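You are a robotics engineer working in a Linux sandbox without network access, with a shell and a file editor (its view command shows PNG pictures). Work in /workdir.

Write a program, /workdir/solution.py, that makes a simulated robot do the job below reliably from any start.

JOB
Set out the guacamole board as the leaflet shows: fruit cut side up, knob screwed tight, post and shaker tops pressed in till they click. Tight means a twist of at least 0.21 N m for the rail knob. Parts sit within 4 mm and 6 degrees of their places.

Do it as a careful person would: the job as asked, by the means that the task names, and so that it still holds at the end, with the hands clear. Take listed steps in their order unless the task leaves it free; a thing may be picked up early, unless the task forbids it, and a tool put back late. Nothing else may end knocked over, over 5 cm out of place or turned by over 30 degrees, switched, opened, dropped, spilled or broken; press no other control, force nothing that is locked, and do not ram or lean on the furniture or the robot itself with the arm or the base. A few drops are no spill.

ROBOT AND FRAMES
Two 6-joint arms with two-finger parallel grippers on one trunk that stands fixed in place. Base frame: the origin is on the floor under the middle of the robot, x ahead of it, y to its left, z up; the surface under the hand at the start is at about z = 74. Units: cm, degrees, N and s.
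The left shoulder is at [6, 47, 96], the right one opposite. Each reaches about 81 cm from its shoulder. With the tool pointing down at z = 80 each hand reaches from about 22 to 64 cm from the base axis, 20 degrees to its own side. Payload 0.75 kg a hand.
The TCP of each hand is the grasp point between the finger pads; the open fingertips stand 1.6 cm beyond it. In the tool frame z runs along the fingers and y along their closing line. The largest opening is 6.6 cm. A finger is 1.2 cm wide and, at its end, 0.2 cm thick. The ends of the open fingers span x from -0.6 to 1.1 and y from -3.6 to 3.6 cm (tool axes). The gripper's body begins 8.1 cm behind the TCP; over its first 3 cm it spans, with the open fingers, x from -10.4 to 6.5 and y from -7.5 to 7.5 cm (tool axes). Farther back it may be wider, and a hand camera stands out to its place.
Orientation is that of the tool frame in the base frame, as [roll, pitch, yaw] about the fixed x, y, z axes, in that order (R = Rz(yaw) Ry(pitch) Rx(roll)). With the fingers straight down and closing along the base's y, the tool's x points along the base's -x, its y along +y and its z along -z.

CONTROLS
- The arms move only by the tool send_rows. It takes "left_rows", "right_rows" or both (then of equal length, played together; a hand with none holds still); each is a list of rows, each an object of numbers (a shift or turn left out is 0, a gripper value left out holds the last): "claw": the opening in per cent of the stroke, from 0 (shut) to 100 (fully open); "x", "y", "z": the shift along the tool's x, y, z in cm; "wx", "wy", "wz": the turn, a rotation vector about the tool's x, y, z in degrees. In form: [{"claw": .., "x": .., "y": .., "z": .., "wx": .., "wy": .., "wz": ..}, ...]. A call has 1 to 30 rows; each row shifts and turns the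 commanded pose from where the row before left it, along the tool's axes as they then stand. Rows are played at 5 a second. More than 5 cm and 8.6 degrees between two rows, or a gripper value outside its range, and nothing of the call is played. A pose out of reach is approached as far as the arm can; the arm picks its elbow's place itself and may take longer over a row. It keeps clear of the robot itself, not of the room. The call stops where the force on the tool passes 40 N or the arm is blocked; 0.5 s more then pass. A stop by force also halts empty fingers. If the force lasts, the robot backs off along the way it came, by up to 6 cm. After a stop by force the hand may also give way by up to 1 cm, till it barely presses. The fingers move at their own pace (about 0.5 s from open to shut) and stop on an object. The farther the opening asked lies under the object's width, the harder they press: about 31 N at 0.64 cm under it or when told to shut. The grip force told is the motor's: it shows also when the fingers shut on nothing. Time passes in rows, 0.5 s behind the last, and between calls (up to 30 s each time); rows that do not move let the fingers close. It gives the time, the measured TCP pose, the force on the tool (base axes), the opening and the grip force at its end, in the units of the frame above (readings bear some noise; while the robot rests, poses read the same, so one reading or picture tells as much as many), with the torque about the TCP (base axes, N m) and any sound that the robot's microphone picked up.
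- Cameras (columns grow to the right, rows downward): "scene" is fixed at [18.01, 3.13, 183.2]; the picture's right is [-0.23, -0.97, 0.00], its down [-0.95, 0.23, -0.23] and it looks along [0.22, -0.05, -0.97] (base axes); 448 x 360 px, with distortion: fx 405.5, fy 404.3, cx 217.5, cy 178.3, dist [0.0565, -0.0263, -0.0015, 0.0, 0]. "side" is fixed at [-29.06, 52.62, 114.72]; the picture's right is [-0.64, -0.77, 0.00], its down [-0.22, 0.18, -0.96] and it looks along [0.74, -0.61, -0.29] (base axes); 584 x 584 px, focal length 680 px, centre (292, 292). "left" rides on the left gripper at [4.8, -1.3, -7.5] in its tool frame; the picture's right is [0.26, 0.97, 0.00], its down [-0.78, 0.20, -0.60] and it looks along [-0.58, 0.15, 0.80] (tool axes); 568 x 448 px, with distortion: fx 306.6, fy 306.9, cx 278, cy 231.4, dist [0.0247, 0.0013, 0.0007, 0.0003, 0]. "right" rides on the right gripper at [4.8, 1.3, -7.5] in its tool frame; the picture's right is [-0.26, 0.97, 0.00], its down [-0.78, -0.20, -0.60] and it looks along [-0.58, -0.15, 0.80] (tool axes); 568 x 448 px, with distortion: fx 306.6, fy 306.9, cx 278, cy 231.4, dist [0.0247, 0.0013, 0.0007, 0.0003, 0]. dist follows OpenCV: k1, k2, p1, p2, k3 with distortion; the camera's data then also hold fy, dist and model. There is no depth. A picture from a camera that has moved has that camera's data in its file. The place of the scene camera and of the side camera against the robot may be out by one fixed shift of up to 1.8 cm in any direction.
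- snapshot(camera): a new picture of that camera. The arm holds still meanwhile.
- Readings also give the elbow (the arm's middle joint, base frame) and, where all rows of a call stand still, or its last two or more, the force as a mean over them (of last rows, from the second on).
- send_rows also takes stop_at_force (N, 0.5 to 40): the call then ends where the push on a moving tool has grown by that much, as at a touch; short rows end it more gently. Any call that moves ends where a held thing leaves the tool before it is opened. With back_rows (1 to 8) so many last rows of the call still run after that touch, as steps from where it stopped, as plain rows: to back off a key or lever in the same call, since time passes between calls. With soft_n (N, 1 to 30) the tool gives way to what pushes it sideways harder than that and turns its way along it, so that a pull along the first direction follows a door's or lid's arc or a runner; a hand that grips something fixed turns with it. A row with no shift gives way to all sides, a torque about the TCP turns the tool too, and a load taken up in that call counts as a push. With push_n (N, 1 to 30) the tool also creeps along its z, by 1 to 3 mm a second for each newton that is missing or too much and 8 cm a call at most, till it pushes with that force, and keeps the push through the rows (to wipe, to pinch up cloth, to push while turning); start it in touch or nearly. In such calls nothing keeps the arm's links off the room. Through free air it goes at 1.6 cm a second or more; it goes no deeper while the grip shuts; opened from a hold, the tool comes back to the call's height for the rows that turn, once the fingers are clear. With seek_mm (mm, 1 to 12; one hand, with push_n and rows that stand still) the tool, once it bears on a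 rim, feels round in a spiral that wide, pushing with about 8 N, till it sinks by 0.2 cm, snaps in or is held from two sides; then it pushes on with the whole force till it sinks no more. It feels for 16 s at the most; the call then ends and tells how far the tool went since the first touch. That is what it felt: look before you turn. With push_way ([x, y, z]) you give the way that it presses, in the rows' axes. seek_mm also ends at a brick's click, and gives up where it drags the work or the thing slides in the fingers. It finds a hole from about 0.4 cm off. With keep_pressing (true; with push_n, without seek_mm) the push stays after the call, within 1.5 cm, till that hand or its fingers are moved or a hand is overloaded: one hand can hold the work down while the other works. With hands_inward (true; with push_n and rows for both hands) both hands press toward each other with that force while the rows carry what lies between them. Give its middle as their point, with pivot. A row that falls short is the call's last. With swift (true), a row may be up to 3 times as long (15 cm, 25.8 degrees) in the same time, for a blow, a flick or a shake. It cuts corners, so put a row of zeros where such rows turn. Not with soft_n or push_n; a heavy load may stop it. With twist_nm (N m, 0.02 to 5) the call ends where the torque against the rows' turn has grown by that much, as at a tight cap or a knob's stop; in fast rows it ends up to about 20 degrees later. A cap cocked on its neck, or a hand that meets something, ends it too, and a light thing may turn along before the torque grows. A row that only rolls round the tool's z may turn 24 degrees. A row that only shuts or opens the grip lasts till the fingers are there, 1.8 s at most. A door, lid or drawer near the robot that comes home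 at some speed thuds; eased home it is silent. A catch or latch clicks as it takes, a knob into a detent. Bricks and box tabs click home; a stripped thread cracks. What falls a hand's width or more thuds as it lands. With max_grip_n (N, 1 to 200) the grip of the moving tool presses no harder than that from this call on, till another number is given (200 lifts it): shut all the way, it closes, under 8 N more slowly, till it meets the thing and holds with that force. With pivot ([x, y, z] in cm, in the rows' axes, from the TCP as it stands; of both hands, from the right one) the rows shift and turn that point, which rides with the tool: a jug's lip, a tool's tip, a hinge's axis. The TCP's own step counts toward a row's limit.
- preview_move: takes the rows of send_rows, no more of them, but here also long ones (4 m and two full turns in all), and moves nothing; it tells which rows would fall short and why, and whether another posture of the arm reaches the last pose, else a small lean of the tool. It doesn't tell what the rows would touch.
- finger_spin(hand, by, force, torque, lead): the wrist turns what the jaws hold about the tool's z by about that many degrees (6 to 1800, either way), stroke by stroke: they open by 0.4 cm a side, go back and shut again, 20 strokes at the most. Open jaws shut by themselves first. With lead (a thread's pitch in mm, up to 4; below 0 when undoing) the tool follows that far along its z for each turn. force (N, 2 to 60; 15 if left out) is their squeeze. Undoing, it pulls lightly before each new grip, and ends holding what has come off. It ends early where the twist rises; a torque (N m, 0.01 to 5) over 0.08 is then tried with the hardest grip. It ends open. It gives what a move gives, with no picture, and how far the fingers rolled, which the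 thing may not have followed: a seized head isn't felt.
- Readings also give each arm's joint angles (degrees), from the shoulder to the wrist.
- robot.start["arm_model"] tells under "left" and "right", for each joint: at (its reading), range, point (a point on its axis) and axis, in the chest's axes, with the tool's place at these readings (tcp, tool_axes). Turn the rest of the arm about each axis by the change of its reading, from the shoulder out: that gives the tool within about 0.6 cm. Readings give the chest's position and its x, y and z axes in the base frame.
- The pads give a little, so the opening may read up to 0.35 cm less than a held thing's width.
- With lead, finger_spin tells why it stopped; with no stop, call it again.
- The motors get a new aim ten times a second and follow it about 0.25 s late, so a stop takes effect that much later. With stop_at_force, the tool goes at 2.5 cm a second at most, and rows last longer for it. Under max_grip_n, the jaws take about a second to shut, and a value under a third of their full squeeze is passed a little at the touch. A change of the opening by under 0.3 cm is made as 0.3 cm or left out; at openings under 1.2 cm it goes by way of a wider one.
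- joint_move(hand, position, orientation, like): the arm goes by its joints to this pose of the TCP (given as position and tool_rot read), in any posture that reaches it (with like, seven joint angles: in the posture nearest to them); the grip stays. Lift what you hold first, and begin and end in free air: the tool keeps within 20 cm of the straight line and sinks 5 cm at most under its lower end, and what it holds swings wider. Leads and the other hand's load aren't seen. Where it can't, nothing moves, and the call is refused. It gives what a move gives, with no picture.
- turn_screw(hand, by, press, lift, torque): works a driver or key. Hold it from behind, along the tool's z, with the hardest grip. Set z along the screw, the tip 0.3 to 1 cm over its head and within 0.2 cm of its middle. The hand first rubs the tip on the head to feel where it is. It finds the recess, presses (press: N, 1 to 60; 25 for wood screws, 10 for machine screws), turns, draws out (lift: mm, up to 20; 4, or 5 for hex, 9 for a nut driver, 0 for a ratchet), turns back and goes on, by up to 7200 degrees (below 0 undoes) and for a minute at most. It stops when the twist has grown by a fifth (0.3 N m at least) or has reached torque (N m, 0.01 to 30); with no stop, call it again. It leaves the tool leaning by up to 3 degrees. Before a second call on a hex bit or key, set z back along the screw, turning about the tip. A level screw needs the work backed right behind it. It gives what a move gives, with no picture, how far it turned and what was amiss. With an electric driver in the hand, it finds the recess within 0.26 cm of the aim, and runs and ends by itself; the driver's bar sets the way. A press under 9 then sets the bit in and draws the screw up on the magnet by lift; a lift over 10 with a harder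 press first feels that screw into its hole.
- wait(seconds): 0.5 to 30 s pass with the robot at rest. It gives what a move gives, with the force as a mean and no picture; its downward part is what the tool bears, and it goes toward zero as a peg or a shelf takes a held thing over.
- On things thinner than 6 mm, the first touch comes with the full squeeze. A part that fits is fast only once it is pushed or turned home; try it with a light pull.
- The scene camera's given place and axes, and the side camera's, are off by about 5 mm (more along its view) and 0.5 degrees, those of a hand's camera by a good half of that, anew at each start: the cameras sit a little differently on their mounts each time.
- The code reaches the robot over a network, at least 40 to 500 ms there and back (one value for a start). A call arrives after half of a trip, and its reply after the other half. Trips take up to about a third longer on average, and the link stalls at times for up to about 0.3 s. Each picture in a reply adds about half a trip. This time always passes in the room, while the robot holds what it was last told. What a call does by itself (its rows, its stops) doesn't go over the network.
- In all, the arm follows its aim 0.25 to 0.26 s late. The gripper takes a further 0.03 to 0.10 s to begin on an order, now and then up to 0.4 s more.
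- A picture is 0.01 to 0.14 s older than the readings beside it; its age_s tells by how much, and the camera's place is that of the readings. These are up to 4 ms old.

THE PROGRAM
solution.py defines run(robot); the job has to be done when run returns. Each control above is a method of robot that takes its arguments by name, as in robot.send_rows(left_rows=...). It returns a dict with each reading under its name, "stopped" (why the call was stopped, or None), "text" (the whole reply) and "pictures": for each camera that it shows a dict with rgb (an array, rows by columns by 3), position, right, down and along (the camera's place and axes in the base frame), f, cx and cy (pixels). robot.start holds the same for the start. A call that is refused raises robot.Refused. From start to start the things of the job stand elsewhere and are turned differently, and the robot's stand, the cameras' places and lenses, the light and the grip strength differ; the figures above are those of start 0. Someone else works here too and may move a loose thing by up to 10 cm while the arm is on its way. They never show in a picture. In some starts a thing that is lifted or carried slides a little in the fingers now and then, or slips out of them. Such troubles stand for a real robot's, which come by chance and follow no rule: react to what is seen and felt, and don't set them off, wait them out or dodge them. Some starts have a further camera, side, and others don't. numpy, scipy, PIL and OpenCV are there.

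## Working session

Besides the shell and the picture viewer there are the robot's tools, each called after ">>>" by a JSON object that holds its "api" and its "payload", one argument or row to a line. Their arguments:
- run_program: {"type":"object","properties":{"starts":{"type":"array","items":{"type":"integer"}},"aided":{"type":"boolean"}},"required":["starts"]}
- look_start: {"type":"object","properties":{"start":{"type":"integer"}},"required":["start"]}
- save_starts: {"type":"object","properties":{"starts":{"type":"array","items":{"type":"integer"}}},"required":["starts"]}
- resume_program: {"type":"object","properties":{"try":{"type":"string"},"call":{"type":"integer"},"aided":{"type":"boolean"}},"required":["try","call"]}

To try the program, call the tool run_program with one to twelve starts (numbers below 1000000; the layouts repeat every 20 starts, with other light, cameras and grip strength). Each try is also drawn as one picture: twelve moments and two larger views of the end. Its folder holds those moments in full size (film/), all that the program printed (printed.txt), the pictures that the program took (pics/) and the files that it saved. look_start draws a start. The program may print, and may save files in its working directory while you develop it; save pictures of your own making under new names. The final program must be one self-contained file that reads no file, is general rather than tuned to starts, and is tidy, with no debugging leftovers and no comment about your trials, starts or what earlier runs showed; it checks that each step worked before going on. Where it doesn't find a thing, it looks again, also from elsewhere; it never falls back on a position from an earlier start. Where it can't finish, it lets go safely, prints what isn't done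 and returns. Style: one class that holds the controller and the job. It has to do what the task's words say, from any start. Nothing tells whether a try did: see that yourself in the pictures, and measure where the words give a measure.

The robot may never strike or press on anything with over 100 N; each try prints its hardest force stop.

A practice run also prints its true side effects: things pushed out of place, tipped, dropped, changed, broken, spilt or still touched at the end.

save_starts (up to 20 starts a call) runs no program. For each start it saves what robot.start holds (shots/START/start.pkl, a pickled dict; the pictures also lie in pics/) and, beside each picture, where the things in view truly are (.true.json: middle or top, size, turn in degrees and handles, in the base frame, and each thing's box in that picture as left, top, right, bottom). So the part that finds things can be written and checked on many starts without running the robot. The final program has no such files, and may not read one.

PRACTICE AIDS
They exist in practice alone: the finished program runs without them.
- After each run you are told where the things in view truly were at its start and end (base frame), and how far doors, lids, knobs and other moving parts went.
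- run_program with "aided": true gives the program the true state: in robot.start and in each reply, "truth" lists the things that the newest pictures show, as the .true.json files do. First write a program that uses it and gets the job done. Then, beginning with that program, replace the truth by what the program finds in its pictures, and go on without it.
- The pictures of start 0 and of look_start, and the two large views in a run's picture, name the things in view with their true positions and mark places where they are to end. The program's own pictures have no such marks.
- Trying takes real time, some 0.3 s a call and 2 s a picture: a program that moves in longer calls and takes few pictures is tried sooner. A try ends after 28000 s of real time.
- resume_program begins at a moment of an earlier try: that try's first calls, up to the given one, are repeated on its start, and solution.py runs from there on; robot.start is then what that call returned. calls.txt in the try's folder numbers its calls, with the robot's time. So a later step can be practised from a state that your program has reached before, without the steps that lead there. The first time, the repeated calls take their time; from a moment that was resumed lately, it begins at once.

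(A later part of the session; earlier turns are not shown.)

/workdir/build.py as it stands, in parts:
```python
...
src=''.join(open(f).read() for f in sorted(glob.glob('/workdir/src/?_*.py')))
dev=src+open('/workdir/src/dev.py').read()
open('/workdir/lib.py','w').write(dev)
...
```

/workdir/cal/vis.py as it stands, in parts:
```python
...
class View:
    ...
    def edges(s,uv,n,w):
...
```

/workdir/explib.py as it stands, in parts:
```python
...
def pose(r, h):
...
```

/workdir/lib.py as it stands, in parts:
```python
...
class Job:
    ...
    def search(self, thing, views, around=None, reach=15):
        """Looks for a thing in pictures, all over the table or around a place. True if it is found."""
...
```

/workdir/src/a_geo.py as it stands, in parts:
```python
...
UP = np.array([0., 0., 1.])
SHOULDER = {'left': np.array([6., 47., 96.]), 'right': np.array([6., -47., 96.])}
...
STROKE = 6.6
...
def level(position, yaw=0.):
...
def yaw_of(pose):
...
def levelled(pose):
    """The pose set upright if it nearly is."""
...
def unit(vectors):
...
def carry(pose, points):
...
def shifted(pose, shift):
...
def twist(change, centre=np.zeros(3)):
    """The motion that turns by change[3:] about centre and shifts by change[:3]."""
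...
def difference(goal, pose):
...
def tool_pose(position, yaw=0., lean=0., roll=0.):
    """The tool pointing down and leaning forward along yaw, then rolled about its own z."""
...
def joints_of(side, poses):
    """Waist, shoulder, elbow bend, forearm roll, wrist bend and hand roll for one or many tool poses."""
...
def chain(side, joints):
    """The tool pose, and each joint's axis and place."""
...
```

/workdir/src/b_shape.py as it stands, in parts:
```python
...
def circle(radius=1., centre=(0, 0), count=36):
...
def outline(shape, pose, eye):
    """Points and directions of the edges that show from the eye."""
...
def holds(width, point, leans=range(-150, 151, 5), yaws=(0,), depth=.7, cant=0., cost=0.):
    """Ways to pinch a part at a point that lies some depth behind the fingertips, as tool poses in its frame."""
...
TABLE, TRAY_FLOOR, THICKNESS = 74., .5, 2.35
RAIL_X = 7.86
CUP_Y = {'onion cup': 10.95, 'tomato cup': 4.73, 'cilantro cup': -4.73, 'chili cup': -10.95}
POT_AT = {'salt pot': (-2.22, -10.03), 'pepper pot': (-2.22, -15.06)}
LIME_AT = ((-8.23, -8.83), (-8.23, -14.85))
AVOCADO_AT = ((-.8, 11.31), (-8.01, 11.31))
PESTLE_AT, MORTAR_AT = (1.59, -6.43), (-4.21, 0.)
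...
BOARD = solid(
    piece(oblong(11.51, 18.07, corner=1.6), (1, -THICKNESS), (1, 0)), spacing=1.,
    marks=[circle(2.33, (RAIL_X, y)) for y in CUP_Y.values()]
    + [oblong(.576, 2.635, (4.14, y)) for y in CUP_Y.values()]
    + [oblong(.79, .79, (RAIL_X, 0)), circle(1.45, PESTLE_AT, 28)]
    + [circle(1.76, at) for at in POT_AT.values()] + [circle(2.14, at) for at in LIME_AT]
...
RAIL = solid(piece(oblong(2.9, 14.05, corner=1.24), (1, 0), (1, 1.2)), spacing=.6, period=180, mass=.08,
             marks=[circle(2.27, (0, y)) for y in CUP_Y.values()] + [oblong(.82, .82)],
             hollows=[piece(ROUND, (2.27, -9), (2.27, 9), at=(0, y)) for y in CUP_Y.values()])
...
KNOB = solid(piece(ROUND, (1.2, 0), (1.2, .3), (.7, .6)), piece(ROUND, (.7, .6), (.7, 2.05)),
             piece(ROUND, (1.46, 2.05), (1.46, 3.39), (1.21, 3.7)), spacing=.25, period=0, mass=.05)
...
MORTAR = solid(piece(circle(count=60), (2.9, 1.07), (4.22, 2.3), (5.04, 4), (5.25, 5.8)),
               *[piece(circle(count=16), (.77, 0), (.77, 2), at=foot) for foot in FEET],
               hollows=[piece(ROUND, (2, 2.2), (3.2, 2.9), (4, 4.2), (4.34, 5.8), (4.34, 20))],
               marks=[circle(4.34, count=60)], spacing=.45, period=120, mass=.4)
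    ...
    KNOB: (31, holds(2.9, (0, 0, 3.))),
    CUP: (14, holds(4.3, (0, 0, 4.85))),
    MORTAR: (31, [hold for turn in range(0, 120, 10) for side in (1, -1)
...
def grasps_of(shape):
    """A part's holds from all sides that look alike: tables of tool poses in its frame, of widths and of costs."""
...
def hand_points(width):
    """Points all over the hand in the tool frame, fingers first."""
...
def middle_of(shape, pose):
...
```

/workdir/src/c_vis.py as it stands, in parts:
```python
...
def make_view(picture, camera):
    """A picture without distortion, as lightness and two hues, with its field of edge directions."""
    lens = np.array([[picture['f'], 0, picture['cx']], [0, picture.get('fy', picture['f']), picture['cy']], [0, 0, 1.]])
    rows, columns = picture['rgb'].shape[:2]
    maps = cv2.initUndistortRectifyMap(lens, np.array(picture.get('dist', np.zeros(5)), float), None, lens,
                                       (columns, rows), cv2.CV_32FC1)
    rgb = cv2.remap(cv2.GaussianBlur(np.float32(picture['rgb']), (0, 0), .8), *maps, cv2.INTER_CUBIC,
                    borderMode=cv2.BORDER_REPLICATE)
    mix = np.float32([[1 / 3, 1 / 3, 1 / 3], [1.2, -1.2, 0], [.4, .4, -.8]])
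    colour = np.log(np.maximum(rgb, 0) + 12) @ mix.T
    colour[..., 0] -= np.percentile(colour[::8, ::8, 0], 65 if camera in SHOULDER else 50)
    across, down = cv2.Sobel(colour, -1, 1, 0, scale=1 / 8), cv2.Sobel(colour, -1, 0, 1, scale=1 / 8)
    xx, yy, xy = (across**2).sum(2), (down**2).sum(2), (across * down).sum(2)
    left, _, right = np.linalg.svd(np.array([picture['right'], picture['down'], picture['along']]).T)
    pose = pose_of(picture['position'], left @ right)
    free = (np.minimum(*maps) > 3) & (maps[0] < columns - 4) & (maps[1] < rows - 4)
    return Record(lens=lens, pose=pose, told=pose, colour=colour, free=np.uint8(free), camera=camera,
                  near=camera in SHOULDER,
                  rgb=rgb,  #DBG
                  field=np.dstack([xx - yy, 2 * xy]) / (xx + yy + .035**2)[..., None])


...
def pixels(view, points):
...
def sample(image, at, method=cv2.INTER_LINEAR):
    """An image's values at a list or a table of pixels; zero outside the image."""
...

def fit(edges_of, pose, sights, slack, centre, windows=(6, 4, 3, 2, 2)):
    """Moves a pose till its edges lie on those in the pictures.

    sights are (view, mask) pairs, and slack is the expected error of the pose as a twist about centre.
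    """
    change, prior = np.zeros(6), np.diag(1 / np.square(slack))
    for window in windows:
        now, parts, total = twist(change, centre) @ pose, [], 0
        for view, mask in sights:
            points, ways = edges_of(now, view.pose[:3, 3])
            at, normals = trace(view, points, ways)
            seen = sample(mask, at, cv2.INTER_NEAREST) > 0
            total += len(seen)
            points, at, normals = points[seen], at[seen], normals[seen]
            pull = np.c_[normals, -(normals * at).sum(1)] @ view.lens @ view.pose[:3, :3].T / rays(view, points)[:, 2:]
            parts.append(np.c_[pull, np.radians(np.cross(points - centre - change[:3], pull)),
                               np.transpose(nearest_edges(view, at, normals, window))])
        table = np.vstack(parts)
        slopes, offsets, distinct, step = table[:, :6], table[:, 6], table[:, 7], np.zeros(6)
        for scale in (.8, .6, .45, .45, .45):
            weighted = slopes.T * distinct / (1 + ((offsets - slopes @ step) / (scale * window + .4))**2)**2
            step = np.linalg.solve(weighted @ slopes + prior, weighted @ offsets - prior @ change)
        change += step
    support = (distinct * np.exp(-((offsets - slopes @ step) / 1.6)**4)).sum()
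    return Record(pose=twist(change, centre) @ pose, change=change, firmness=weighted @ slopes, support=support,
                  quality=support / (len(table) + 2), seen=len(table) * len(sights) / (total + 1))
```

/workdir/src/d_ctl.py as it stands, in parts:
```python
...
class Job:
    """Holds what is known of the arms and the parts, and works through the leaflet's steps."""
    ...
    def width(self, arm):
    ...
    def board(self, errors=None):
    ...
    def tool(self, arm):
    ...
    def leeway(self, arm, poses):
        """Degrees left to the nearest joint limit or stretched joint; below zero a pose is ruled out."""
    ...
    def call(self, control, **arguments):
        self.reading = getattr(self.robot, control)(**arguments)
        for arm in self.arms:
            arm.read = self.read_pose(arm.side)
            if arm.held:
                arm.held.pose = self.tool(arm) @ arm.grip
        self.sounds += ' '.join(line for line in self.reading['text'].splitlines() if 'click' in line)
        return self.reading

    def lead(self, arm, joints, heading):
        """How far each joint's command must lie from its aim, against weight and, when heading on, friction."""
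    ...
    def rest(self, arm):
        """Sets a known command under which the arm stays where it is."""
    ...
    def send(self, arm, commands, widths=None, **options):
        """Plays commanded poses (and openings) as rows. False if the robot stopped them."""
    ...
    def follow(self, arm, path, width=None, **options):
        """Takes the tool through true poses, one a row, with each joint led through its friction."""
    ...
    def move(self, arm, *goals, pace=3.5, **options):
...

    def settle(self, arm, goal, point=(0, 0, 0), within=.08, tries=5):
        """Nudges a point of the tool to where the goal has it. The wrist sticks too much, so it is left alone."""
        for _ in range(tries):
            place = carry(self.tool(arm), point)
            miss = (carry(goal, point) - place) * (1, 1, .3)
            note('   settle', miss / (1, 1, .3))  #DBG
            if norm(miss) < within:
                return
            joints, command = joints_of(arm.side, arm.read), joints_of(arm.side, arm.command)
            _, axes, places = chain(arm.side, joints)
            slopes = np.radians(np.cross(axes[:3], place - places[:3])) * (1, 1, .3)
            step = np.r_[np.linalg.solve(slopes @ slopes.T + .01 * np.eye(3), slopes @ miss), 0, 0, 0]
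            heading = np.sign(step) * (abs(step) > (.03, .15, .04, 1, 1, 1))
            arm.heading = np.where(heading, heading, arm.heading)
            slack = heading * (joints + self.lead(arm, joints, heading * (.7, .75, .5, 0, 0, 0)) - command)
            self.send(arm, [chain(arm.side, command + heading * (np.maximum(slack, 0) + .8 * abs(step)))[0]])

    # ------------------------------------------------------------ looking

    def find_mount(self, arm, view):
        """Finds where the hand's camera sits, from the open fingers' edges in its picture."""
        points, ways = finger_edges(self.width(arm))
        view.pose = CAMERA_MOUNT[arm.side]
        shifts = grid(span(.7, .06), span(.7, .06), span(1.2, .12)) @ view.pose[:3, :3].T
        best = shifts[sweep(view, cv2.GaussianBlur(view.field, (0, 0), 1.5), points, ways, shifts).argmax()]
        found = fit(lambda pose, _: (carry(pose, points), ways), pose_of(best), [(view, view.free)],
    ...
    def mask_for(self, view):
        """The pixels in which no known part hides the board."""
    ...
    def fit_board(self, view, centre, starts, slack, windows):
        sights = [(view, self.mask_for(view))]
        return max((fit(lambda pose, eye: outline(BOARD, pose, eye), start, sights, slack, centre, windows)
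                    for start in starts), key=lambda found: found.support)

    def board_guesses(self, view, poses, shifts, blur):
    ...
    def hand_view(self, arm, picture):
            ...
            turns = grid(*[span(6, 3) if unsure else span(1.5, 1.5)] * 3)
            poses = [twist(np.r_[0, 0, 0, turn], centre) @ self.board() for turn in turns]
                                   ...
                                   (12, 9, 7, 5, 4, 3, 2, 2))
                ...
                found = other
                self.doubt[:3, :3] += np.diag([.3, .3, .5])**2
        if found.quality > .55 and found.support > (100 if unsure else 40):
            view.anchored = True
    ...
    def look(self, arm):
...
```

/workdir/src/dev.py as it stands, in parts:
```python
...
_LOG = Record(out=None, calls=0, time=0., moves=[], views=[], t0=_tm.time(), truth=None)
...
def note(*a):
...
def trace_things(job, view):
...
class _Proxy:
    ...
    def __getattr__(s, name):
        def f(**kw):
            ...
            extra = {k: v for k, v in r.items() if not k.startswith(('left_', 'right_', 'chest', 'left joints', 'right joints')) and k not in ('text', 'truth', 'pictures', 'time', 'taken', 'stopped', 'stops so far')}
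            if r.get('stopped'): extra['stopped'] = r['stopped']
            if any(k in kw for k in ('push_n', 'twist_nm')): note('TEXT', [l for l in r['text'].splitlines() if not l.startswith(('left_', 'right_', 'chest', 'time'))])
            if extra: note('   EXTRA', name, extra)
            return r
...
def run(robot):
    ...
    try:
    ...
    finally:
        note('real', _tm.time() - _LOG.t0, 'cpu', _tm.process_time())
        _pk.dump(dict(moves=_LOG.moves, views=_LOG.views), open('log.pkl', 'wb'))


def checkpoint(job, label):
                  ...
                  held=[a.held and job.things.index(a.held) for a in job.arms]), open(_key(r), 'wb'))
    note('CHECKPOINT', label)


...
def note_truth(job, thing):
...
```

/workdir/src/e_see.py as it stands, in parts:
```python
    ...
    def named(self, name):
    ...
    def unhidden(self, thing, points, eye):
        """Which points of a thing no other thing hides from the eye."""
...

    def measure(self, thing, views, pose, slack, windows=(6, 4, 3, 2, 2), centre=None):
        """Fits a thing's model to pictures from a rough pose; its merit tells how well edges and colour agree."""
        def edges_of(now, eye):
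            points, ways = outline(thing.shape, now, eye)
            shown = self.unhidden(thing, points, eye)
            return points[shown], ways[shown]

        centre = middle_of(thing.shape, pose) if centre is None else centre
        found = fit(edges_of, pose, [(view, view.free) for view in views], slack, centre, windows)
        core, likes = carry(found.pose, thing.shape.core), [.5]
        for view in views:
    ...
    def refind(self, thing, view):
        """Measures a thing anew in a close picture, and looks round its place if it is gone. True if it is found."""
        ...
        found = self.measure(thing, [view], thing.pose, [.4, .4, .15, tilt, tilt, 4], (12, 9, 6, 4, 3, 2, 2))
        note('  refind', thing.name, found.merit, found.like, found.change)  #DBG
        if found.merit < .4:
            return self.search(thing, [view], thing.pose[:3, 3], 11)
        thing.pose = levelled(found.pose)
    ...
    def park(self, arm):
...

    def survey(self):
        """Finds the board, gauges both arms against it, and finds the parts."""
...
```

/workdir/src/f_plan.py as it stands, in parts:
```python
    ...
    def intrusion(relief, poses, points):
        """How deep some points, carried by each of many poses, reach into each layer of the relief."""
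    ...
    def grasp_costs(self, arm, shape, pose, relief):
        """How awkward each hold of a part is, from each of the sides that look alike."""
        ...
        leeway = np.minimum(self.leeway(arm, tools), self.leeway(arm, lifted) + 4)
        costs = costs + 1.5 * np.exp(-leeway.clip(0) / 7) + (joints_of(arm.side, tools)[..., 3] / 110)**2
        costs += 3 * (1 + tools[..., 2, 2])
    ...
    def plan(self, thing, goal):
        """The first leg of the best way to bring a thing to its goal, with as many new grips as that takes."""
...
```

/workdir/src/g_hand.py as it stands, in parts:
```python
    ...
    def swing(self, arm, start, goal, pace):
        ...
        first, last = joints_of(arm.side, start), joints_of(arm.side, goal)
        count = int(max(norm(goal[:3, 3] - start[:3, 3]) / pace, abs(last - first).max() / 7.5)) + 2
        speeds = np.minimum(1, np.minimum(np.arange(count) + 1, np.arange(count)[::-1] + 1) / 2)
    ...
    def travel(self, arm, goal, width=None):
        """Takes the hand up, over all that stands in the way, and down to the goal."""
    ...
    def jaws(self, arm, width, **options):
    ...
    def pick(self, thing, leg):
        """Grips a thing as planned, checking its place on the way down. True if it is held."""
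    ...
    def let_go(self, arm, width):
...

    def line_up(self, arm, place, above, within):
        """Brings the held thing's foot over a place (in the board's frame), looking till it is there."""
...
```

```bash
cd /workdir && python - <<'E'
p='src/b_shape.py'; s=open(p).read()
s=s.replace("holds(4.3, (0, 0, 4.85))","holds(4.3, (0, 0, 4.65))")
open(p,'w').write(s)
p='src/c_vis.py'; s=open(p).read()
s=s.replace("rgb=rgb,  #DBG","rgb=rgb if __name__ == 'lib' else None,  #DBG")
open(p,'w').write(s)
p='src/f_plan.py'; s=open(p).read()
s=s.replace("+ (joints_of(arm.side, tools)[..., 3] / 110)**2","+ joints_of(arm.side, tools)[..., 3::2]**2 @ (8e-5, 3e-5)")
open(p,'w').write(s)

p='src/d_ctl.py'; s=open(p).read()
a=s.index("    def settle("); b=s.index("    # ------------------------------------------------------------ looking")
s=s[:a]+'''    def settle(self, arm, point, target, within):
        """Nudges waist and elbow till the shoulder alone would lower a point of the tool onto the target."""
        for _ in range(5):
            joints, command = joints_of(arm.side, arm.read), joints_of(arm.side, arm.command)
            _, axes, places = chain(arm.side, joints)
            place = carry(self.tool(arm), point)
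            slopes = np.radians(np.cross(axes[:3], place - places[:3]))
            step = np.linalg.solve(slopes.T, target - place)
            miss = step * norm(np.cross(slopes, unit(slopes[1])), axis=1)
            note('   settle', miss[::2], 'cmd', (command - joints)[:3])  #DBG
            if norm(miss) < within:
                return
            heading = np.r_[np.sign(step) * (abs(miss) > .6 * within), 0, 0, 0]
            arm.heading = np.where(heading, heading, arm.heading)
            slack = heading * (joints + self.lead(arm, joints, heading * (.7, 0, .5, 0, 0, 0)) - command)
            nudge = heading * (np.maximum(slack, 0) + np.r_[np.minimum(.8 * abs(step), 1), 0, 0, 0])
            self.send(arm, [chain(arm.side, command + nudge)[0]])

    def lower(self, arm, point, height):
        """Lowers a point of the tool to a height by the shoulder alone, since the other joints then stay put."""
        joints, command = joints_of(arm.side, arm.read), joints_of(arm.side, arm.command)
        place = carry(self.tool(arm), point)
        turn = np.degrees(max(place[2] - height, 0) / norm((place - SHOULDER[arm.side])[:2]))
        arm.heading[1] = 1
        first = (joints + self.lead(arm, joints, arm.heading))[1]
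        self.send(arm, [chain(arm.side, np.r_[command[0], angle, command[2:]])[0]
                        for angle in np.linspace(first, first + turn, 3 + int(turn / .8))[1:]])

'''+s[b:]
s=s.replace('''        self.sounds += ' '.join(line for line in self.reading['text'].splitlines() if 'click' in line)
''','''        self.sounds += str(self.reading.get('heard', ''))
''')
s=s.replace('''        sights = [(view, self.mask_for(view))]
        return max((fit(lambda pose, eye: outline(BOARD, pose, eye), start, sights, slack, centre, windows)
                    for start in starts), key=lambda found: found.support)
''','''        """Fits the board, with the rail once that is fast on it, to a picture."""
        mask, rail = self.mask_for(view), self.named('rail')[0]

        def edges_of(pose, eye):
            points, ways = outline(BOARD, pose, eye)
            at = pixels(view, points)
            shown = sample(mask, at, cv2.INTER_NEAREST) == sample(view.free, at, cv2.INTER_NEAREST)
            moved = pose @ inv(self.board())
            return np.vstack([points[shown], carry(moved, more)]), np.vstack([ways[shown], more_ways @ moved[:3, :3].T])

        more = more_ways = np.zeros((0, 3))
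        if self.named('knob')[0].done:
            more, more_ways = self.edges(rail, rail.pose, view.pose[:3, 3])
        return max((fit(edges_of, start, [(view, view.free)], slack, centre, windows) for start in starts),
                   key=lambda found: found.support)
''')
s=s.replace("found.support > (100 if unsure else 40):","found.support > (100 if unsure else 40 if found.quality < .8 else 20):")
open(p,'w').write(s)

p='src/e_see.py'; s=open(p).read()
s=s.replace('''        def edges_of(now, eye):
            points, ways = outline(thing.shape, now, eye)
            shown = self.unhidden(thing, points, eye)
            return points[shown], ways[shown]

        centre = middle_of(thing.shape, pose) if centre is None else centre
        found = fit(edges_of, pose, [(view, view.free) for view in views], slack, centre, windows)
''','''        found = fit(lambda now, eye: self.edges(thing, now, eye), pose, [(view, view.free) for view in views],
                    slack, middle_of(thing.shape, pose), windows)
''').replace("windows=(6, 4, 3, 2, 2), centre=None)","windows=(6, 4, 3, 2, 2))")
s=s.replace('''    def measure(''','''    def edges(self, thing, pose, eye):
        points, ways = outline(thing.shape, pose, eye)
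        shown = self.unhidden(thing, points, eye)
        return points[shown], ways[shown]

    def measure(''')
s=s.replace("found.merit, found.like, found.change)","found.quality, found.like, found.change)").replace("if found.merit < .4:\n","if found.merit < .4 and found.quality < .55:\n")
s=s.replace('''    def survey(self):''','''    def look_at(self, arm, thing, place, elevation, away=20):
        """A picture of a place from about that elevation, from a side where the hand has room and the sight is free."""
        camera = inv(arm.mount)
        tools = np.array([tool_pose((0, 0, 0), yaw, 53 - elevation + extra)
                          for yaw in range(0, 360, 10) for extra in (-8, 0, 8, 16, 24)])
        tools[:, :3, 3] = place - tools[:, :3, :3] @ carry(inv(camera), away * UP)
        costs = (np.exp(-self.leeway(arm, tools).clip(-20) / 5) + abs(np.arccos(-(tools @ arm.mount)[:, 2, 2]) - np.radians(90 - elevation)) * 4
                 + 5 * (self.intrusion(self.relief(), tools, hand_points(STROKE))[:, -1] + 1.5).clip(0)
                 + abs(joints_of(arm.side, tools) - joints_of(arm.side, self.tool(arm))).max(1) / 150)
        around = place + np.c_[circle(2, count=6), [.3] * 6]
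        best = min(costs.argsort()[:20],
                   key=lambda k: costs[k] - 3 * self.unhidden(thing, around, (tools[k] @ arm.mount)[:3, 3]).mean())
        if self.leeway(arm, tools[best]) < 0:
            return []
        self.park(self.arms[arm is self.left])
        self.travel(arm, tools[best], STROKE)
        return [self.look(arm)]

    def find_feet(self, mortar):
        """Finds how the mortar is turned; its feet only show from low down."""
        arm = min(self.arms, key=lambda arm: norm(mortar.pose[:3, 3] - SHOULDER[arm.side]))
        views = self.look_at(arm, mortar, carry(mortar.pose, UP), 18, 22)
        if views and self.refind(mortar, views[0]):
            found = [self.measure(mortar, views, mortar.pose @ level((0, 0, 0), yaw), [.1, .1, .1, 1, 1, 10])
                     for yaw in range(-60, 60, 10)]
            note('feet', [round(float(f.quality), 2) for f in found])  #DBG
            mortar.pose = levelled(max(found, key=lambda entry: entry.quality).pose)
            trace_things(self, views[0])  #DBG

    def survey(self):''')
open(p,'w').write(s)

p='src/g_hand.py'; s=open(p).read()
a=s.index("    def line_up(")
s=s[:a]+'''    def line_up(self, arm, place, entry, within):
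        """Brings the held thing's foot over a place (in the board's frame), looking till it is there."""
        thing = arm.held
        self.travel(arm, shifted(self.board() @ place, (entry + .8) * UP) @ inv(arm.grip))
        for attempt in range(3):
            self.look(arm)
            goal = shifted(self.board() @ place, (entry + .7) * UP)
            miss = difference(goal, thing.pose)
            miss[5] *= thing.shape.period > 0
            note('  line up', miss)  #DBG
            if abs(miss[:3]).max() > .4 or norm(miss[3:]) > 2:
                self.move(arm, twist(miss, thing.pose[:3, 3]) @ self.tool(arm), pace=1)
            if abs(miss[:3]).max() < 1 and norm(miss[3:]) < 6:
                break
        self.settle(arm, arm.grip[:3, 3], goal[:3, 3] - .7 * UP, within)

    def feel_in(self, arm, force):
        down = -self.tool(arm)[2, :3]
        self.call('send_rows', **{arm.side + '_rows': [{'x': 0}] * 2}, push_n=force, seek_mm=4, push_way=down.tolist())
        self.rest(arm)
        self.doubt[:3, :3] += np.diag([.05, .05, .1])**2

'''
s=s.replace("abs(last - first).max() / 7.5)) + 2","abs(turns).max() / 8)) + 2")
s=s.replace('''        count = int(max(norm(goal''','''        rough = [chain(arm.side, joints)[0] for joints in np.linspace(first, last, 5)]
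        turns = np.r_[(last - first) / 1.5, [4 * norm(difference(*pair)[3:]) for pair in zip(rough, rough[1:])]]
        count = int(max(norm(goal''')
open(p,'w').write(s)
p='src/dev.py'; s=open(p).read()
s=s.replace('''            if r.get('stopped'): extra['stopped'] = r['stopped']
            if any(k in kw for k in ('push_n', 'twist_nm')): note('TEXT', [l for l in r['text'].splitlines() if not l.startswith(('left_', 'right_', 'chest', 'time'))])
''','')
s=s.replace("note('real', _tm.time() - _LOG.t0, 'cpu', _tm.process_time())","note('real', _tm.time() - _LOG.t0, 'cpu', _tm.process_time(), 'MB', __import__('resource').getrusage(0).ru_maxrss // 1024)")
open(p,'w').write(s)
E
cat > src/h_job.py <<'E'
    # ------------------------------------------------------------ the job

    def bring(self, thing, place, entry, force):
        for _ in range(5):
            if thing.pose is None:
                return
            if thing.shape is MORTAR:
                self.find_feet(thing)
                note_truth(self, thing); note('   yaw', yaw_of(inv(self.board()) @ thing.pose))  #DBG
            leg = self.plan(thing, self.board() @ place)
            if leg is None:
                return
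            arm = leg.arm
            note('LEG', thing.name, arm.side, leg.final, 'lean', np.degrees(np.arcsin(-leg.grasp[2, 0])))  #DBG
            self.park(self.arms[arm is self.left])
            target = inv(self.board()) @ leg.pose @ leg.turn
            if not self.pick(thing, leg):
                continue
            self.line_up(arm, target, entry if leg.final else 0, .1 if leg.final else .4)
            self.seat(thing, arm, target, leg.final, entry, force)
            self.let_go(arm, leg.width)
            view = self.look(arm)
            found = self.measure(thing, [view], thing.pose, [.3, .3, .2, 4, 4, 4], (12, 9, 6, 4, 3, 2, 2))
            thing.pose = found.pose
            trace_things(self, view)  #DBG
            note('  SET', thing.name, leg.final, found.quality, difference(inv(self.board()) @ thing.pose, target))  #DBG
            note_truth(self, thing)  #DBG
            thing.pose = levelled(found.pose)
            if leg.final:
                return

    def seat(self, thing, arm, target, final, entry, force):
        foot, floor = arm.grip[:3, 3], (self.board() @ target)[:3, 3]
        if final and force:
            self.lower(arm, foot, floor[2] + entry - .2)
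            note('  entered', difference(inv(self.board()) @ thing.pose, target))  #DBG
            self.feel_in(arm, force)
        else:
            if final and entry > 2:
                self.lower(arm, foot, floor[2] + entry - .6)
                self.move(arm, shifted(self.tool(arm), floor + .5 * UP - thing.pose[:3, 3]), pace=1.5)
                self.settle(arm, foot, floor, .15)
            self.lower(arm, foot, floor[2] - .2)
        note('  down', difference(inv(self.board()) @ thing.pose, target))  #DBG

    def stroke_for(self, knob):
        """The arm and the tool poses (in the knob's frame) of the longest easy clockwise turn about the knob."""
        grasps, relief, strokes = grasps_of(KNOB)[0], self.relief(knob), []
        for arm in self.arms:
            costs = self.grasp_costs(arm, KNOB, knob.pose, relief)
            worst = costs
            for count in range(1, 13):
                worst = np.maximum(worst, np.roll(costs, count, 1))
                hold, side = np.unravel_index(worst.argmin(), worst.shape)
                strokes.append((worst.min() + 30 / count, arm, grasps[hold, side], 10 * count))
        return min(strokes, key=lambda stroke: stroke[0])[1:]

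    def screw(self, knob):
        """Turns the knob down stroke by stroke with a light grip, then tightens it with a firm one."""
        def turned(angle):
            return self.board() @ level((RAIL_X, 0, height), -angle) @ grasp

        height = knob.pose[2, 3] - TABLE - THICKNESS
        knob.pose = self.board() @ level((RAIL_X, 0, height))
        arm, grasp, sweep_angle = self.stroke_for(knob)
        note('STROKE', arm.side, sweep_angle, 'lean', np.degrees(np.arcsin(-grasp[2, 0])))  #DBG
        self.park(self.arms[arm is self.left])
        self.travel(arm, shifted(turned(0), 3 * UP), 5)
        self.move(arm, turned(0), pace=1.5)
        angles = np.linspace(0, sweep_angle, int(sweep_angle / 7.5) + 2)
        for count in range(30):
            if count % 2 == 0:
                view = self.look(arm)
                found = self.measure(knob, [view], knob.pose, [.1, .1, .3, 1, 1, 1], (9, 6, 4, 3, 2, 2))
                knob.pose = found.pose
                height = np.clip(knob.pose[2, 3] - TABLE - THICKNESS, 3.55, 4.4)
                note('  knob', found.quality, (inv(self.board()) @ knob.pose)[:3, 3]); note_truth(self, knob)  #DBG
            self.jaws(arm, 0, max_grip_n=10)
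            note('   grip at', difference(turned(0), self.tool(arm)), self.width(arm), self.reading[arm.side + '_torque'])  #DBG
            free = self.follow(arm, [shifted(turned(angle), -.2 * UP) for angle in angles[1:]], twist_nm=.15)
            now = -yaw_of(self.tool(arm) @ inv(turned(0)))
            note('   turned', now, difference(turned(now), self.tool(arm)), self.width(arm), self.reading[arm.side + '_torque'], self.reading[arm.side + '_contact_force'])  #DBG
            self.jaws(arm, 5)
            self.follow(arm, [turned(angle) for angle in angles[angles < max(now - 1, 1)][::-1]])
            if not free and height < 3.75:
                break
        for _ in range(2):
            self.jaws(arm, 0, max_grip_n=200)
            free = self.follow(arm, [turned(angle) for angle in np.arange(1, 30) * 1.5], twist_nm=.35)
            now = -yaw_of(self.tool(arm) @ inv(turned(0)))
            note('   tight', now, difference(turned(now), self.tool(arm)), self.width(arm), self.reading[arm.side + '_torque'], self.reading[arm.side + '_contact_force'])  #DBG
            self.jaws(arm, 5)
            self.move(arm, turned(0))
        self.let_go(arm, 4)
        rail = self.named('rail')[0]
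        for view in self.look_at(arm, rail, carry(self.board(), (4, 0, 2)), 45, 22):
            self.refind(rail, view)
            note('  RAIL', difference(inv(self.board()) @ rail.pose, level((RAIL_X, 0, 2.35)))); note_truth(self, rail); note_truth(self, knob)  #DBG

    def work(self):
        steps = [('post', (RAIL_X, 0, -1), 1, 25), ('rail', (RAIL_X, 0, 2.35), 1.1, 10), ('knob', (RAIL_X, 0, 4.3), .4, 0)]
        steps += [(name, (RAIL_X, y, 0), 3.55, 0) for name, y in CUP_Y.items()]
        steps += [('mortar', (*MORTAR_AT, -.6), .6, 0), ('pestle', (*PESTLE_AT, -1), 1, 0)]
        steps += [(name, (*at, -.8), .8, 0) for name, at in POT_AT.items()]
        steps += [('shaker top', (*at, 2.7), .7, 25) for at in POT_AT.values()]
        steps += [('lime', (*at, -1), 1, 0) for at in LIME_AT] + [('avocado', (*at, -1), 1, 0) for at in AVOCADO_AT]
        for name, at, entry, force in steps[sum(thing.done for thing in self.things):]:
            checkpoint(self, name)  #DBG
            thing = [thing for thing in self.named(name) if not thing.done][0]
            if thing.pose is None or norm(thing.pose[:3, 3] - carry(self.board(), at)) > 1:
                self.bring(thing, level(at), entry, force)
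            if name == 'knob':
                checkpoint(self, 'screw')  #DBG
                self.screw(thing)
            thing.done = True


def run(robot):
    Job(robot).run()
E
./build.py
```

```text
(no output)
```

>>> {"api": "run_program", "payload": {
  "starts": [0,1,2,5,7,10],
  "aided": true
}}

```text
start 0: the program ran to its end; ended at 933 s after 509 calls; force stops 0; side effects: none; picture: runs/014_start0/film.png
truly, at the start (base frame, cm): guacamole board middle [49.4, -8.3, 75.2], turned -92.0 degrees; cup rail middle [30.2, -8.5, 74.6], turned -90.0 degrees; onion cup middle [54.7, -35.2, 77.1], turned -90.0 degrees; tomato cup middle [45.8, 17.9, 77.1], turned -90.0 degrees; cilantro cup middle [38.2, 18.0, 77.1], turned -90.0 degrees; chili cup middle [57.0, -44.7, 77.1], turned -139.0 degrees; stone mortar middle [56.2, 31.0, 77.3], turned -145.0 degrees; stone pestle middle [47.2, -47.2, 78.0], turned -90.0 degrees; halved avocado middle [39.1, 27.9, 75.9], turned 90.0 degrees; halved lime middle [37.8, -33.3, 75.8], turned 3.0 degrees; halved avocado middle [31.7, 28.0, 75.9], turned 90.0 degrees; halved lime middle [33.8, -44.6, 75.8], turned -90.0 degrees; salt pot middle [48.6, -33.4, 76.6], turned 65.0 degrees; pepper pot middle [49.3, -40.2, 76.6], turned 6.0 degrees; rail post middle [62.0, 14.9, 76.9], turned 73.0 degrees; rail knob middle [29.6, 19.8, 76.3], turned -124.0 degrees
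truly, at the end (base frame, cm): guacamole board middle [49.4, -8.3, 75.2], turned -92.0 degrees; cup rail middle [60.7, -8.5, 76.9], turned -88.0 degrees; onion cup middle [58.2, 2.1, 80.1], turned -140.0 degrees; tomato cup middle [52.9, -4.3, 78.6], turned -86.0 degrees; cilantro cup middle [52.9, -11.1, 78.5], turned -123.0 degrees; chili cup middle [54.0, -22.4, 78.6], turned -51.0 degrees; stone mortar middle [45.2, -9.1, 79.2], turned 163.0 degrees; stone pestle middle [52.2, -15.4, 77.5], turned -128.0 degrees; halved avocado middle [39.2, 28.2, 76.0], turned 95.0 degrees; halved lime middle [40.7, -23.0, 76.7], turned 107.0 degrees; halved avocado middle [41.7, 3.5, 76.7], turned 86.0 degrees; halved lime middle [40.8, -16.7, 76.7], turned -119.0 degrees; salt pot middle [46.8, -18.2, 77.4], turned 123.0 degrees; pepper pot middle [46.7, -23.1, 77.4], turned 63.0 degrees; rail post middle [54.2, -7.8, 77.5], turned -145.0 degrees; rail knob middle [65.2, -14.4, 75.8], turned -11.0 degrees

start 1: the program ran to its end; ended at 935 s after 518 calls; force stops 0; side effects: none; picture: runs/014_start1/film.png
truly, at the start (base frame, cm): guacamole board middle [42.9, -4.0, 75.2], turned -86.0 degrees; cup rail middle [24.6, -5.0, 74.6], turned -90.0 degrees; onion cup middle [49.7, -30.2, 77.1], turned -90.0 degrees; tomato cup middle [42.7, 23.5, 77.1], turned -96.0 degrees; cilantro cup middle [34.6, 25.4, 77.1], turned -91.0 degrees; chili cup middle [62.0, -31.3, 76.6], turned -15.0 degrees; stone mortar middle [47.5, 39.2, 77.4], turned 116.0 degrees; stone pestle middle [42.2, -42.2, 78.0], turned -90.0 degrees; halved avocado middle [35.6, 35.3, 75.9], turned 89.0 degrees; halved lime middle [28.8, -30.8, 75.8], turned -90.0 degrees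; halved avocado middle [28.2, 35.5, 75.9], turned 89.0 degrees; halved lime middle [28.5, -43.7, 75.8], turned 78.0 degrees; salt pot middle [42.4, -29.4, 76.6], turned -90.0 degrees; pepper pot middle [42.4, -35.8, 76.6], turned -90.0 degrees; rail post middle [51.3, 28.3, 77.4], turned 131.0 degrees; rail knob middle [26.4, 24.4, 76.3], turned 114.0 degrees
truly, at the end (base frame, cm): guacamole board middle [42.9, -4.0, 75.2], turned -86.0 degrees; cup rail middle [24.6, -5.0, 74.6], turned -90.0 degrees; onion cup middle [49.5, 6.4, 78.9], turned -128.0 degrees; tomato cup middle [42.1, 26.9, 77.1], turned -70.0 degrees; cilantro cup middle [51.2, -8.7, 78.9], turned -30.0 degrees; chili cup middle [51.8, -14.0, 78.9], turned 35.0 degrees; stone mortar middle [38.8, -4.9, 79.2], turned 49.0 degrees; stone pestle middle [44.0, -9.9, 79.0], turned -114.0 degrees; halved avocado middle [33.9, 6.7, 76.7], turned 95.0 degrees; halved lime middle [35.9, -19.6, 76.7], turned 5.0 degrees; halved avocado middle [41.3, 7.4, 76.7], turned 92.0 degrees; halved lime middle [35.5, -13.4, 76.7], turned 11.0 degrees; salt pot middle [41.5, -14.1, 77.4], turned -39.0 degrees; pepper pot middle [41.9, -19.1, 77.4], turned -34.0 degrees; rail post middle [50.7, -3.4, 78.4], turned 3.0 degrees; rail knob middle [59.7, -10.2, 75.5], turned 89.0 degrees

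start 2: the program ran to its end; ended at 1177 s after 569 calls; force stops 0; side effects: none; picture: runs/014_start2/film.png
truly, at the start (base frame, cm): guacamole board middle [54.5, -4.1, 75.2], turned -89.0 degrees; cup rail middle [35.4, -5.2, 74.6], turned -99.0 degrees; onion cup middle [58.9, -30.4, 77.1], turned -92.0 degrees; tomato cup middle [52.4, 23.0, 77.1], turned -70.0 degrees; cilantro cup middle [45.1, 23.8, 77.1], turned -86.0 degrees; chili cup middle [73.2, -31.6, 76.6], turned 10.0 degrees; stone mortar middle [63.5, 38.7, 77.3], turned 92.0 degrees; stone pestle middle [51.1, -42.2, 78.0], turned -92.0 degrees; halved avocado middle [45.1, 33.8, 75.9], turned 94.0 degrees; halved lime middle [38.0, -30.4, 75.8], turned -92.0 degrees; halved avocado middle [37.8, 33.2, 75.9], turned 94.0 degrees; halved lime middle [34.8, -40.8, 75.9], turned 160.0 degrees; salt pot middle [51.7, -34.5, 76.6], turned -137.0 degrees; pepper pot middle [44.3, -36.8, 76.6], turned 132.0 degrees; rail post middle [60.4, 22.2, 77.4], turned 32.0 degrees; rail knob middle [35.7, 20.4, 76.3], turned -117.0 degrees
truly, at the end (base frame, cm): guacamole board middle [54.5, -4.1, 75.2], turned -89.0 degrees; cup rail middle [62.4, -3.9, 79.5], turned -87.0 degrees; onion cup middle [44.4, 16.3, 76.2], turned -89.0 degrees; tomato cup middle [62.2, 0.8, 79.1], turned 8.0 degrees; cilantro cup middle [62.6, -8.6, 79.0], turned -130.0 degrees; chili cup middle [62.9, -14.7, 78.9], turned 35.0 degrees; stone mortar middle [52.1, -3.9, 79.2], turned 105.0 degrees; stone pestle middle [56.2, -10.5, 78.8], turned 125.0 degrees; halved avocado middle [53.5, 7.2, 76.7], turned 90.0 degrees; halved lime middle [46.4, -19.2, 76.7], turned 12.0 degrees; halved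 avocado middle [46.2, 7.6, 76.8], turned 89.0 degrees; halved lime middle [46.5, -12.9, 76.7], turned 113.0 degrees; salt pot middle [52.5, -14.1, 77.4], turned -84.0 degrees; pepper pot middle [52.6, -19.1, 77.4], turned -170.0 degrees; rail post middle [62.4, -3.9, 78.4], turned -87.0 degrees; rail knob middle [68.4, 4.6, 75.5], turned -168.0 degrees

start 5: the program ran to its end; ended at 984 s after 503 calls; force stops 0; side effects: none; picture: runs/014_start5/film.png
truly, at the start (base frame, cm): guacamole board middle [49.1, -9.0, 75.2], turned -95.0 degrees; cup rail middle [29.7, -12.2, 74.6], turned -92.0 degrees; onion cup middle [55.4, -32.5, 77.1], turned 44.0 degrees; tomato cup middle [46.4, 19.4, 77.1], turned -93.0 degrees; cilantro cup middle [38.8, 19.9, 77.1], turned -93.0 degrees; chili cup middle [68.3, -44.8, 76.6], turned -9.0 degrees; stone mortar middle [53.9, 30.8, 77.4], turned -111.0 degrees; stone pestle middle [47.2, -47.2, 78.0], turned -90.0 degrees; halved avocado middle [40.2, 29.7, 75.9], turned 87.0 degrees; halved lime middle [32.4, -34.3, 75.8], turned 149.0 degrees; halved avocado middle [32.8, 30.2, 75.9], turned 87.0 degrees; halved lime middle [35.3, -46.6, 75.8], turned 164.0 degrees; salt pot middle [47.4, -34.4, 76.6], turned -90.0 degrees; pepper pot middle [47.4, -40.8, 76.6], turned -90.0 degrees; rail post middle [55.9, 19.1, 77.4], turned 94.0 degrees; rail knob middle [31.3, 18.7, 76.3], turned -27.0 degrees
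truly, at the end (base frame, cm): guacamole board middle [49.1, -9.0, 75.2], turned -95.0 degrees; cup rail middle [56.9, -9.6, 79.3], turned -93.0 degrees; onion cup middle [57.4, 1.3, 78.9], turned 172.0 degrees; tomato cup middle [56.7, -4.2, 81.6], turned 161.0 degrees; cilantro cup middle [56.6, -15.0, 81.6], turned -22.0 degrees; chili cup middle [56.3, -20.5, 78.9], turned 4.0 degrees; stone mortar middle [46.2, -8.9, 79.2], turned -102.0 degrees; stone pestle middle [49.8, -18.2, 77.5], turned -10.0 degrees; halved avocado middle [41.8, 2.9, 76.8], turned 84.0 degrees; halved lime middle [39.8, -17.3, 76.8], turned 144.0 degrees; halved avocado middle [49.3, 2.4, 76.7], turned 85.0 degrees; halved lime middle [39.8, -23.3, 76.7], turned -70.0 degrees; salt pot middle [46.1, -18.7, 77.4], turned -51.0 degrees; pepper pot middle [45.7, -23.8, 77.4], turned -38.0 degrees; rail post middle [56.9, -9.6, 78.4], turned -4.0 degrees; rail knob middle [63.2, -1.8, 75.4], turned -158.0 degrees

start 7: the program ran to its end; ended at 161 s after 98 calls; force stops 0; side effects: none; picture: runs/014_start7/film.png
truly, at the start (base frame, cm): guacamole board middle [52.9, -2.2, 75.2], turned -90.0 degrees; cup rail middle [34.4, -5.1, 74.6], turned -89.0 degrees; onion cup middle [67.4, -31.5, 76.6], turned -171.0 degrees; tomato cup middle [51.1, 25.2, 77.1], turned -87.0 degrees; cilantro cup middle [44.0, 24.2, 77.1], turned -30.0 degrees; chili cup middle [57.8, -32.8, 77.1], turned 173.0 degrees; stone mortar middle [57.6, 38.3, 77.4], turned -80.0 degrees; stone pestle middle [52.2, -42.2, 78.0], turned -90.0 degrees; halved avocado middle [43.9, 34.8, 75.9], turned 93.0 degrees; halved lime middle [38.8, -30.8, 75.8], turned -90.0 degrees;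 halved avocado middle [36.5, 34.5, 75.9], turned 93.0 degrees; halved lime middle [38.2, -42.2, 75.8], turned 108.0 degrees; salt pot middle [51.3, -27.1, 76.6], turned 47.0 degrees; pepper pot middle [58.5, -41.2, 76.6], turned -7.0 degrees; rail post middle [67.7, 21.2, 76.9], turned 129.0 degrees; rail knob middle [35.4, 21.6, 76.3], turned -119.0 degrees
truly, at the end (base frame, cm): guacamole board middle [52.9, -2.2, 75.2], turned -90.0 degrees; cup rail middle [60.7, -2.3, 79.3], turned -91.0 degrees; onion cup middle [67.4, -31.5, 76.6], turned -171.0 degrees; tomato cup middle [51.1, 25.2, 77.1], turned -87.0 degrees; cilantro cup middle [44.0, 24.2, 77.1], turned -30.0 degrees; chili cup middle [57.8, -32.8, 77.1], turned 173.0 degrees; stone mortar middle [57.6, 38.3, 77.4], turned -80.0 degrees; stone pestle middle [52.2, -42.2, 78.0], turned -90.0 degrees; halved avocado middle [43.9, 34.8, 75.9], turned 93.0 degrees; halved lime middle [38.8, -30.8, 75.8], turned -90.0 degrees; halved avocado middle [36.5, 34.5, 75.9], turned 93.0 degrees; halved lime middle [38.2, -42.2, 75.8], turned 108.0 degrees; salt pot middle [51.3, -27.1, 76.6], turned 47.0 degrees; pepper pot middle [58.5, -41.2, 76.6], turned -7.0 degrees; rail post middle [60.7, -2.3, 78.4], turned 0.0 degrees; rail knob middle [35.4, 21.6, 76.3], turned -119.0 degrees
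CRASH tore(robot).work()
    ~~~~~~~~~~~~~~~~~~~^^
  File "solution.py", line 1325, in work
    self.screw(thing)
    ~~~~~~~~~~^^^^^^^
  File "solution.py", line 1274, in screw
    height = knob.pose[2, 3] - TABLE - THICKNESS
             ~~~~~~~~~^^^^^^
TypeError: 'NoneType' object is not subscriptable

start 10: the program ran to its end; ended at 1100 s after 506 calls; force stops 0; side effects: none; picture: runs/014_start10/film.png
truly, at the start (base frame, cm): guacamole board middle [48.1, -11.9, 75.2], turned -85.0 degrees; cup rail middle [29.2, -14.8, 74.6], turned -88.0 degrees; onion cup middle [61.9, -40.4, 76.6], turned 53.0 degrees; tomato cup middle [47.6, 15.5, 77.1], turned -94.0 degrees; cilantro cup middle [40.0, 16.1, 77.1], turned -94.0 degrees; chili cup middle [70.7, -45.6, 76.6], turned -142.0 degrees; stone mortar middle [52.5, 24.8, 77.4], turned -94.0 degrees; stone pestle middle [47.2, -52.2, 78.0], turned -90.0 degrees; halved avocado middle [41.6, 26.0, 75.9], turned 86.0 degrees; halved lime middle [33.4, -43.2, 75.8], turned -179.0 degrees; halved avocado middle [32.9, 26.1, 75.9], turned -9.0 degrees; halved lime middle [33.8, -49.6, 75.8], turned -90.0 degrees; salt pot middle [48.2, -40.1, 76.6], turned -36.0 degrees; pepper pot middle [52.2, -46.6, 76.6], turned 66.0 degrees; rail post middle [56.3, 12.9, 77.4], turned 8.0 degrees; rail knob middle [34.5, 14.9, 76.3], turned 179.0 degrees
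truly, at the end (base frame, cm): guacamole board middle [48.1, -11.9, 75.2], turned -85.0 degrees; cup rail middle [59.5, -10.2, 76.9], turned -70.0 degrees; onion cup middle [56.1, -0.2, 79.4], turned 113.0 degrees; tomato cup middle [56.0, -6.8, 80.1], turned 173.0 degrees; cilantro cup middle [56.3, -16.1, 78.9], turned 64.0 degrees; chili cup middle [57.2, -22.0, 78.9], turned -101.0 degrees; stone mortar middle [43.8, -12.3, 78.2], turned 156.0 degrees; stone pestle middle [47.5, -19.0, 77.5], turned -76.0 degrees; halved avocado middle [46.2, -0.5, 76.7], turned 94.0 degrees; halved lime middle [41.1, -27.7, 76.7], turned -55.0 degrees; halved avocado middle [39.1, -1.5, 76.7], turned 94.0 degrees; halved lime middle [40.3, -21.6, 76.8], turned -7.0 degrees; salt pot middle [46.8, -22.1, 77.4], turned 32.0 degrees; pepper pot middle [47.2, -27.0, 77.4], turned 141.0 degrees; rail post middle [52.5, -11.5, 77.5], turned -84.0 degrees; rail knob middle [63.7, -9.6, 75.9], turned 36.0 degrees
```

```bash
cd /workdir && cat > lg.py <<'E'
#!/usr/bin/env python3
# lg.py runglob step regex [maxlines] : log lines of a step
import sys,glob,re
for d in sorted(glob.glob('/workdir/runs/'+sys.argv[1]),key=lambda d:(d.split('_')[0],int(re.findall(r'start(\d+)',d)[0]))):
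    on=sys.argv[2]=='.'; out=[]
    for l in open(d+'/out.txt'):
        if 'CHECKPOINT' in l: on=re.search(sys.argv[2],l.split('CHECKPOINT')[1]) is not None
        if on and re.search(sys.argv[3],l):
            l=re.sub(r' \d+s\]',']',l.strip(),1); l=re.sub(r'(?<![\d])0\.(?=\d)','.',re.sub(' +',' ',l)).replace('[ ','[')
            l=re.sub(r"; the commanded pose is now the measured one|the (left|right) tool went since the |EXTRA send_rows | \((left|right) hand\)| board \[.*",'',l)
            out.append(l[:170])
    if out: print('==',d.split('/')[-1]); print('\n'.join(out[:int(sys.argv[4]) if len(sys.argv)>4 else 99]))
E
chmod +x lg.py; ./lg.py '014*' . 'real'; ./lg.py '014*' 'post' 'LEG.*True|entered|EXTRA|down|SET.*True|TRUTH|settle' | cut -c1-150
```

```text
== 014_start0
[509] real 1351.94 cpu 61.61 MB 220
== 014_start1
[518] real 1243.00 cpu 55.91 MB 220
== 014_start2
[569] real 1643.88 cpu 71.03 MB 220
== 014_start5
[503] real 1360.24 cpu 56.24 MB 224
== 014_start7
[98] real 331.71 cpu 43.59 MB 220
== 014_start10
[506] real 1526.33 cpu 63.87 MB 221
== 014_start0
[45] settle [-.01 -.24] cmd [.19 -2.4 -.05]
[46] down [-.2 .39 -.26 .55 .56 .28]
[49] TRUTH rail post [-4.73 6.64 2.85] foot -.05 yaw 137.00 tilt 0
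[49] LEG post right True lean 25.00
[53] LEG post right True lean 25.00
[62] settle [-.18 -.18] cmd [.3 -2.38 .03]
[63] settle [-.06 0. ] cmd [-.24 -2.06 -1.23]
[64] entered [.1 -.03 1.05 -.01 .12 -.37]
[65] {'first touch': [.08, -.02, -.04]}
[66] down [.32 .06 .87 1.22 -1.51 1.06]
[69] SET post True .14 [.93 .53 1.14 4.86 -7.66 .26]
[69] TRUTH rail post [4.7 .16 1.15] foot -.05 yaw 89.00 tilt 90
== 014_start1
[36] LEG post left True lean 35.00
[45] settle [-.2 -.12] cmd [.24 -2.96 1.09]
[46] settle [-.01 .23] cmd [-.27 -2.56 -.34]
[47] settle [-.05 .19] cmd [-.27 -2.21 -.77]
[48] settle [-.07 -.14] cmd [-.29 -2.14 -.87]
[49] settle [-0. -.28] cmd [-.23 -2.1 -1.26]
[51] entered [.01 -.07 1.15 .08 .01 -.11]
[52] {'first touch': [.04, -.03, -.79], 'stopped in row 2': 'it sank and bears again, or is held from two sides'}
[53] down [.09 -.16 .09 -1.57 -.05 .3 ]
[56] SET post True .58 [-.02 .35 .08 4.72 .62 -.14]
[56] TRUTH rail post [7.82 -.01 2.05] foot -.85 yaw 90.00 tilt 0
== 014_start2
[45] settle [.01 -.03] cmd [.19 -2.6 .36]
[46] down [-.18 .18 -.13 .46 .4 -.02]
[49] TRUTH rail post [-8.98 4.54 2.85] foot -.05 yaw 103.00 tilt 0
[49] LEG post right True lean 50.00
[60] settle [.13 -.22] cmd [-.14 -2.48 -.22]
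[61] settle [.12 -.09] cmd [.28 -2.29 -1.22]
[62] settle [.07 -.04] cmd [.34 -2.16 -1.28]
[63] entered [0. -.03 .9 .08 -.11 -.43]
[64] {'first touch': [.0, -.31, -.55], 'stopped in row 2': 'it sank and bears again, or is held from two sides'}
[65] down [.33 -.03 .23 2.34 -3.02 -.45]
[68] SET post True .48 [.04 -.08 .22 -1.04 -1.97 -1.58]
[68] TRUTH rail post [7.8 -.1 2.05] foot -.85 yaw .00 tilt 0
== 014_start5
[44] settle [.31 -.38] cmd [-.09 -.31 -.66]
[45] settle [.15 -.17] cmd [.23 -.58 -1.27]
[46] down [-.08 0. .14 -.5 -1.63 -.29]
[49] TRUTH rail post [-9.07 4.4 2.85] foot -.05 yaw 140.00 tilt 0
[49] LEG post right True lean 20.00
[59] settle [-.25 -.07] cmd [.12 -2.61 .12]
[60] settle [-.14 -0. ] cmd [-.21 -2.51 -1. ]
[61] settle [-.04 .09] cmd [-.23 -2.5 -.7 ]
[62] entered [.09 .07 .75 -.07 .18 -.31]
[63] {'first touch': [-.23, -.09, -1.09], 'heard': 'snap', 'stopped in row 2': 'it sank and bears again, or is held from two sides'}
[64] down [.04 -.01 -.36 -.15 -1.7 -.45]
[67] SET post True .76 [-.24 -0. .01 -.73 1.06 -1.45]
[67] TRUTH rail post [7.72 .01 1.85] foot -.95 yaw 90.00 tilt 0
== 014_start7
[45] settle [.2 -.22] cmd [.31 -2.48 .02]
[46] down [-.35 .18 -.08 .36 .5 -.27]
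[49] TRUTH rail post [-8.67 -3.98 2.85] foot -.05 yaw 210.00 tilt 0
[49] LEG post right True lean 50.00
[63] settle [.02 -.32] cmd [.3 -.17 -2.06]
[64] settle [.09 -.17] cmd [.17 -.23 -2.44]
[65] settle [.05 .18] cmd [.2 -.66 -1.53]
[66] settle [-.03 -.11] cmd [.19 -.87 -.59]
[67] settle [-.03 .03] cmd [.2 -.81 -1.01]
[68] entered [-.01 0. .75 .1 -.08 -.54]
[69] {'right hand out of reach, approached as far as the arm can': 'row 2 (row 2: joint 2 at its end (1 is at the shoulder); short by .0 cm and .0 deg
[70] down [-.18 -.02 -.4 .83 -3.56 -.99]
[73] SET post True .39 [.36 -.09 -.39 -1.77 -8.09 -.93]
[73] TRUTH rail post [7.8 -.03 2.05] foot -.85 yaw 89.00 tilt 0
== 014_start10
[45] settle [-.04 -.28] cmd [.27 -2.46 -.17]
[46] down [-.17 .3 -.1 .7 .48 .02]
[49] TRUTH rail post [-8.82 4.54 2.85] foot -.05 yaw 24.00 tilt 0
[49] LEG post right True lean 15.00
[59] settle [-.06 -.17] cmd [.35 -2.52 .2 ]
[60] settle [0. .05] cmd [-.24 -2.23 -1.28]
[61] entered [.25 .05 1.19 .02 -.18 -.26]
[62] {'first touch': [.14, -.08, -.05]}
[63] down [.62 .1 .8 .58 -1.34 -1.87]
[66] SET post True .19 [.35 -.37 .64 -4.95 3.2 5.02]
[66] TRUTH rail post [4.63 .08 1.15] foot -.05 yaw -2.00 tilt 90/workdir/./lg.py:9: DeprecationWarning: 'count' is passed as positional argument
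  l=re.sub(r' \d+s\]',']',l.strip(),1); l=re.sub(r'(?<![\d])0\.(?=\d)','.',re.sub(' +',' ',l)).replace('[ ','[')
/workdir/./lg.py:9: DeprecationWarning: 'count' is passed as positional argument
  l=re.sub(r' \d+s\]',']',l.strip(),1); l=re.sub(r'(?<![\d])0\.(?=\d)','.',re.sub(' +',' ',l)).replace('[ ','[')
```

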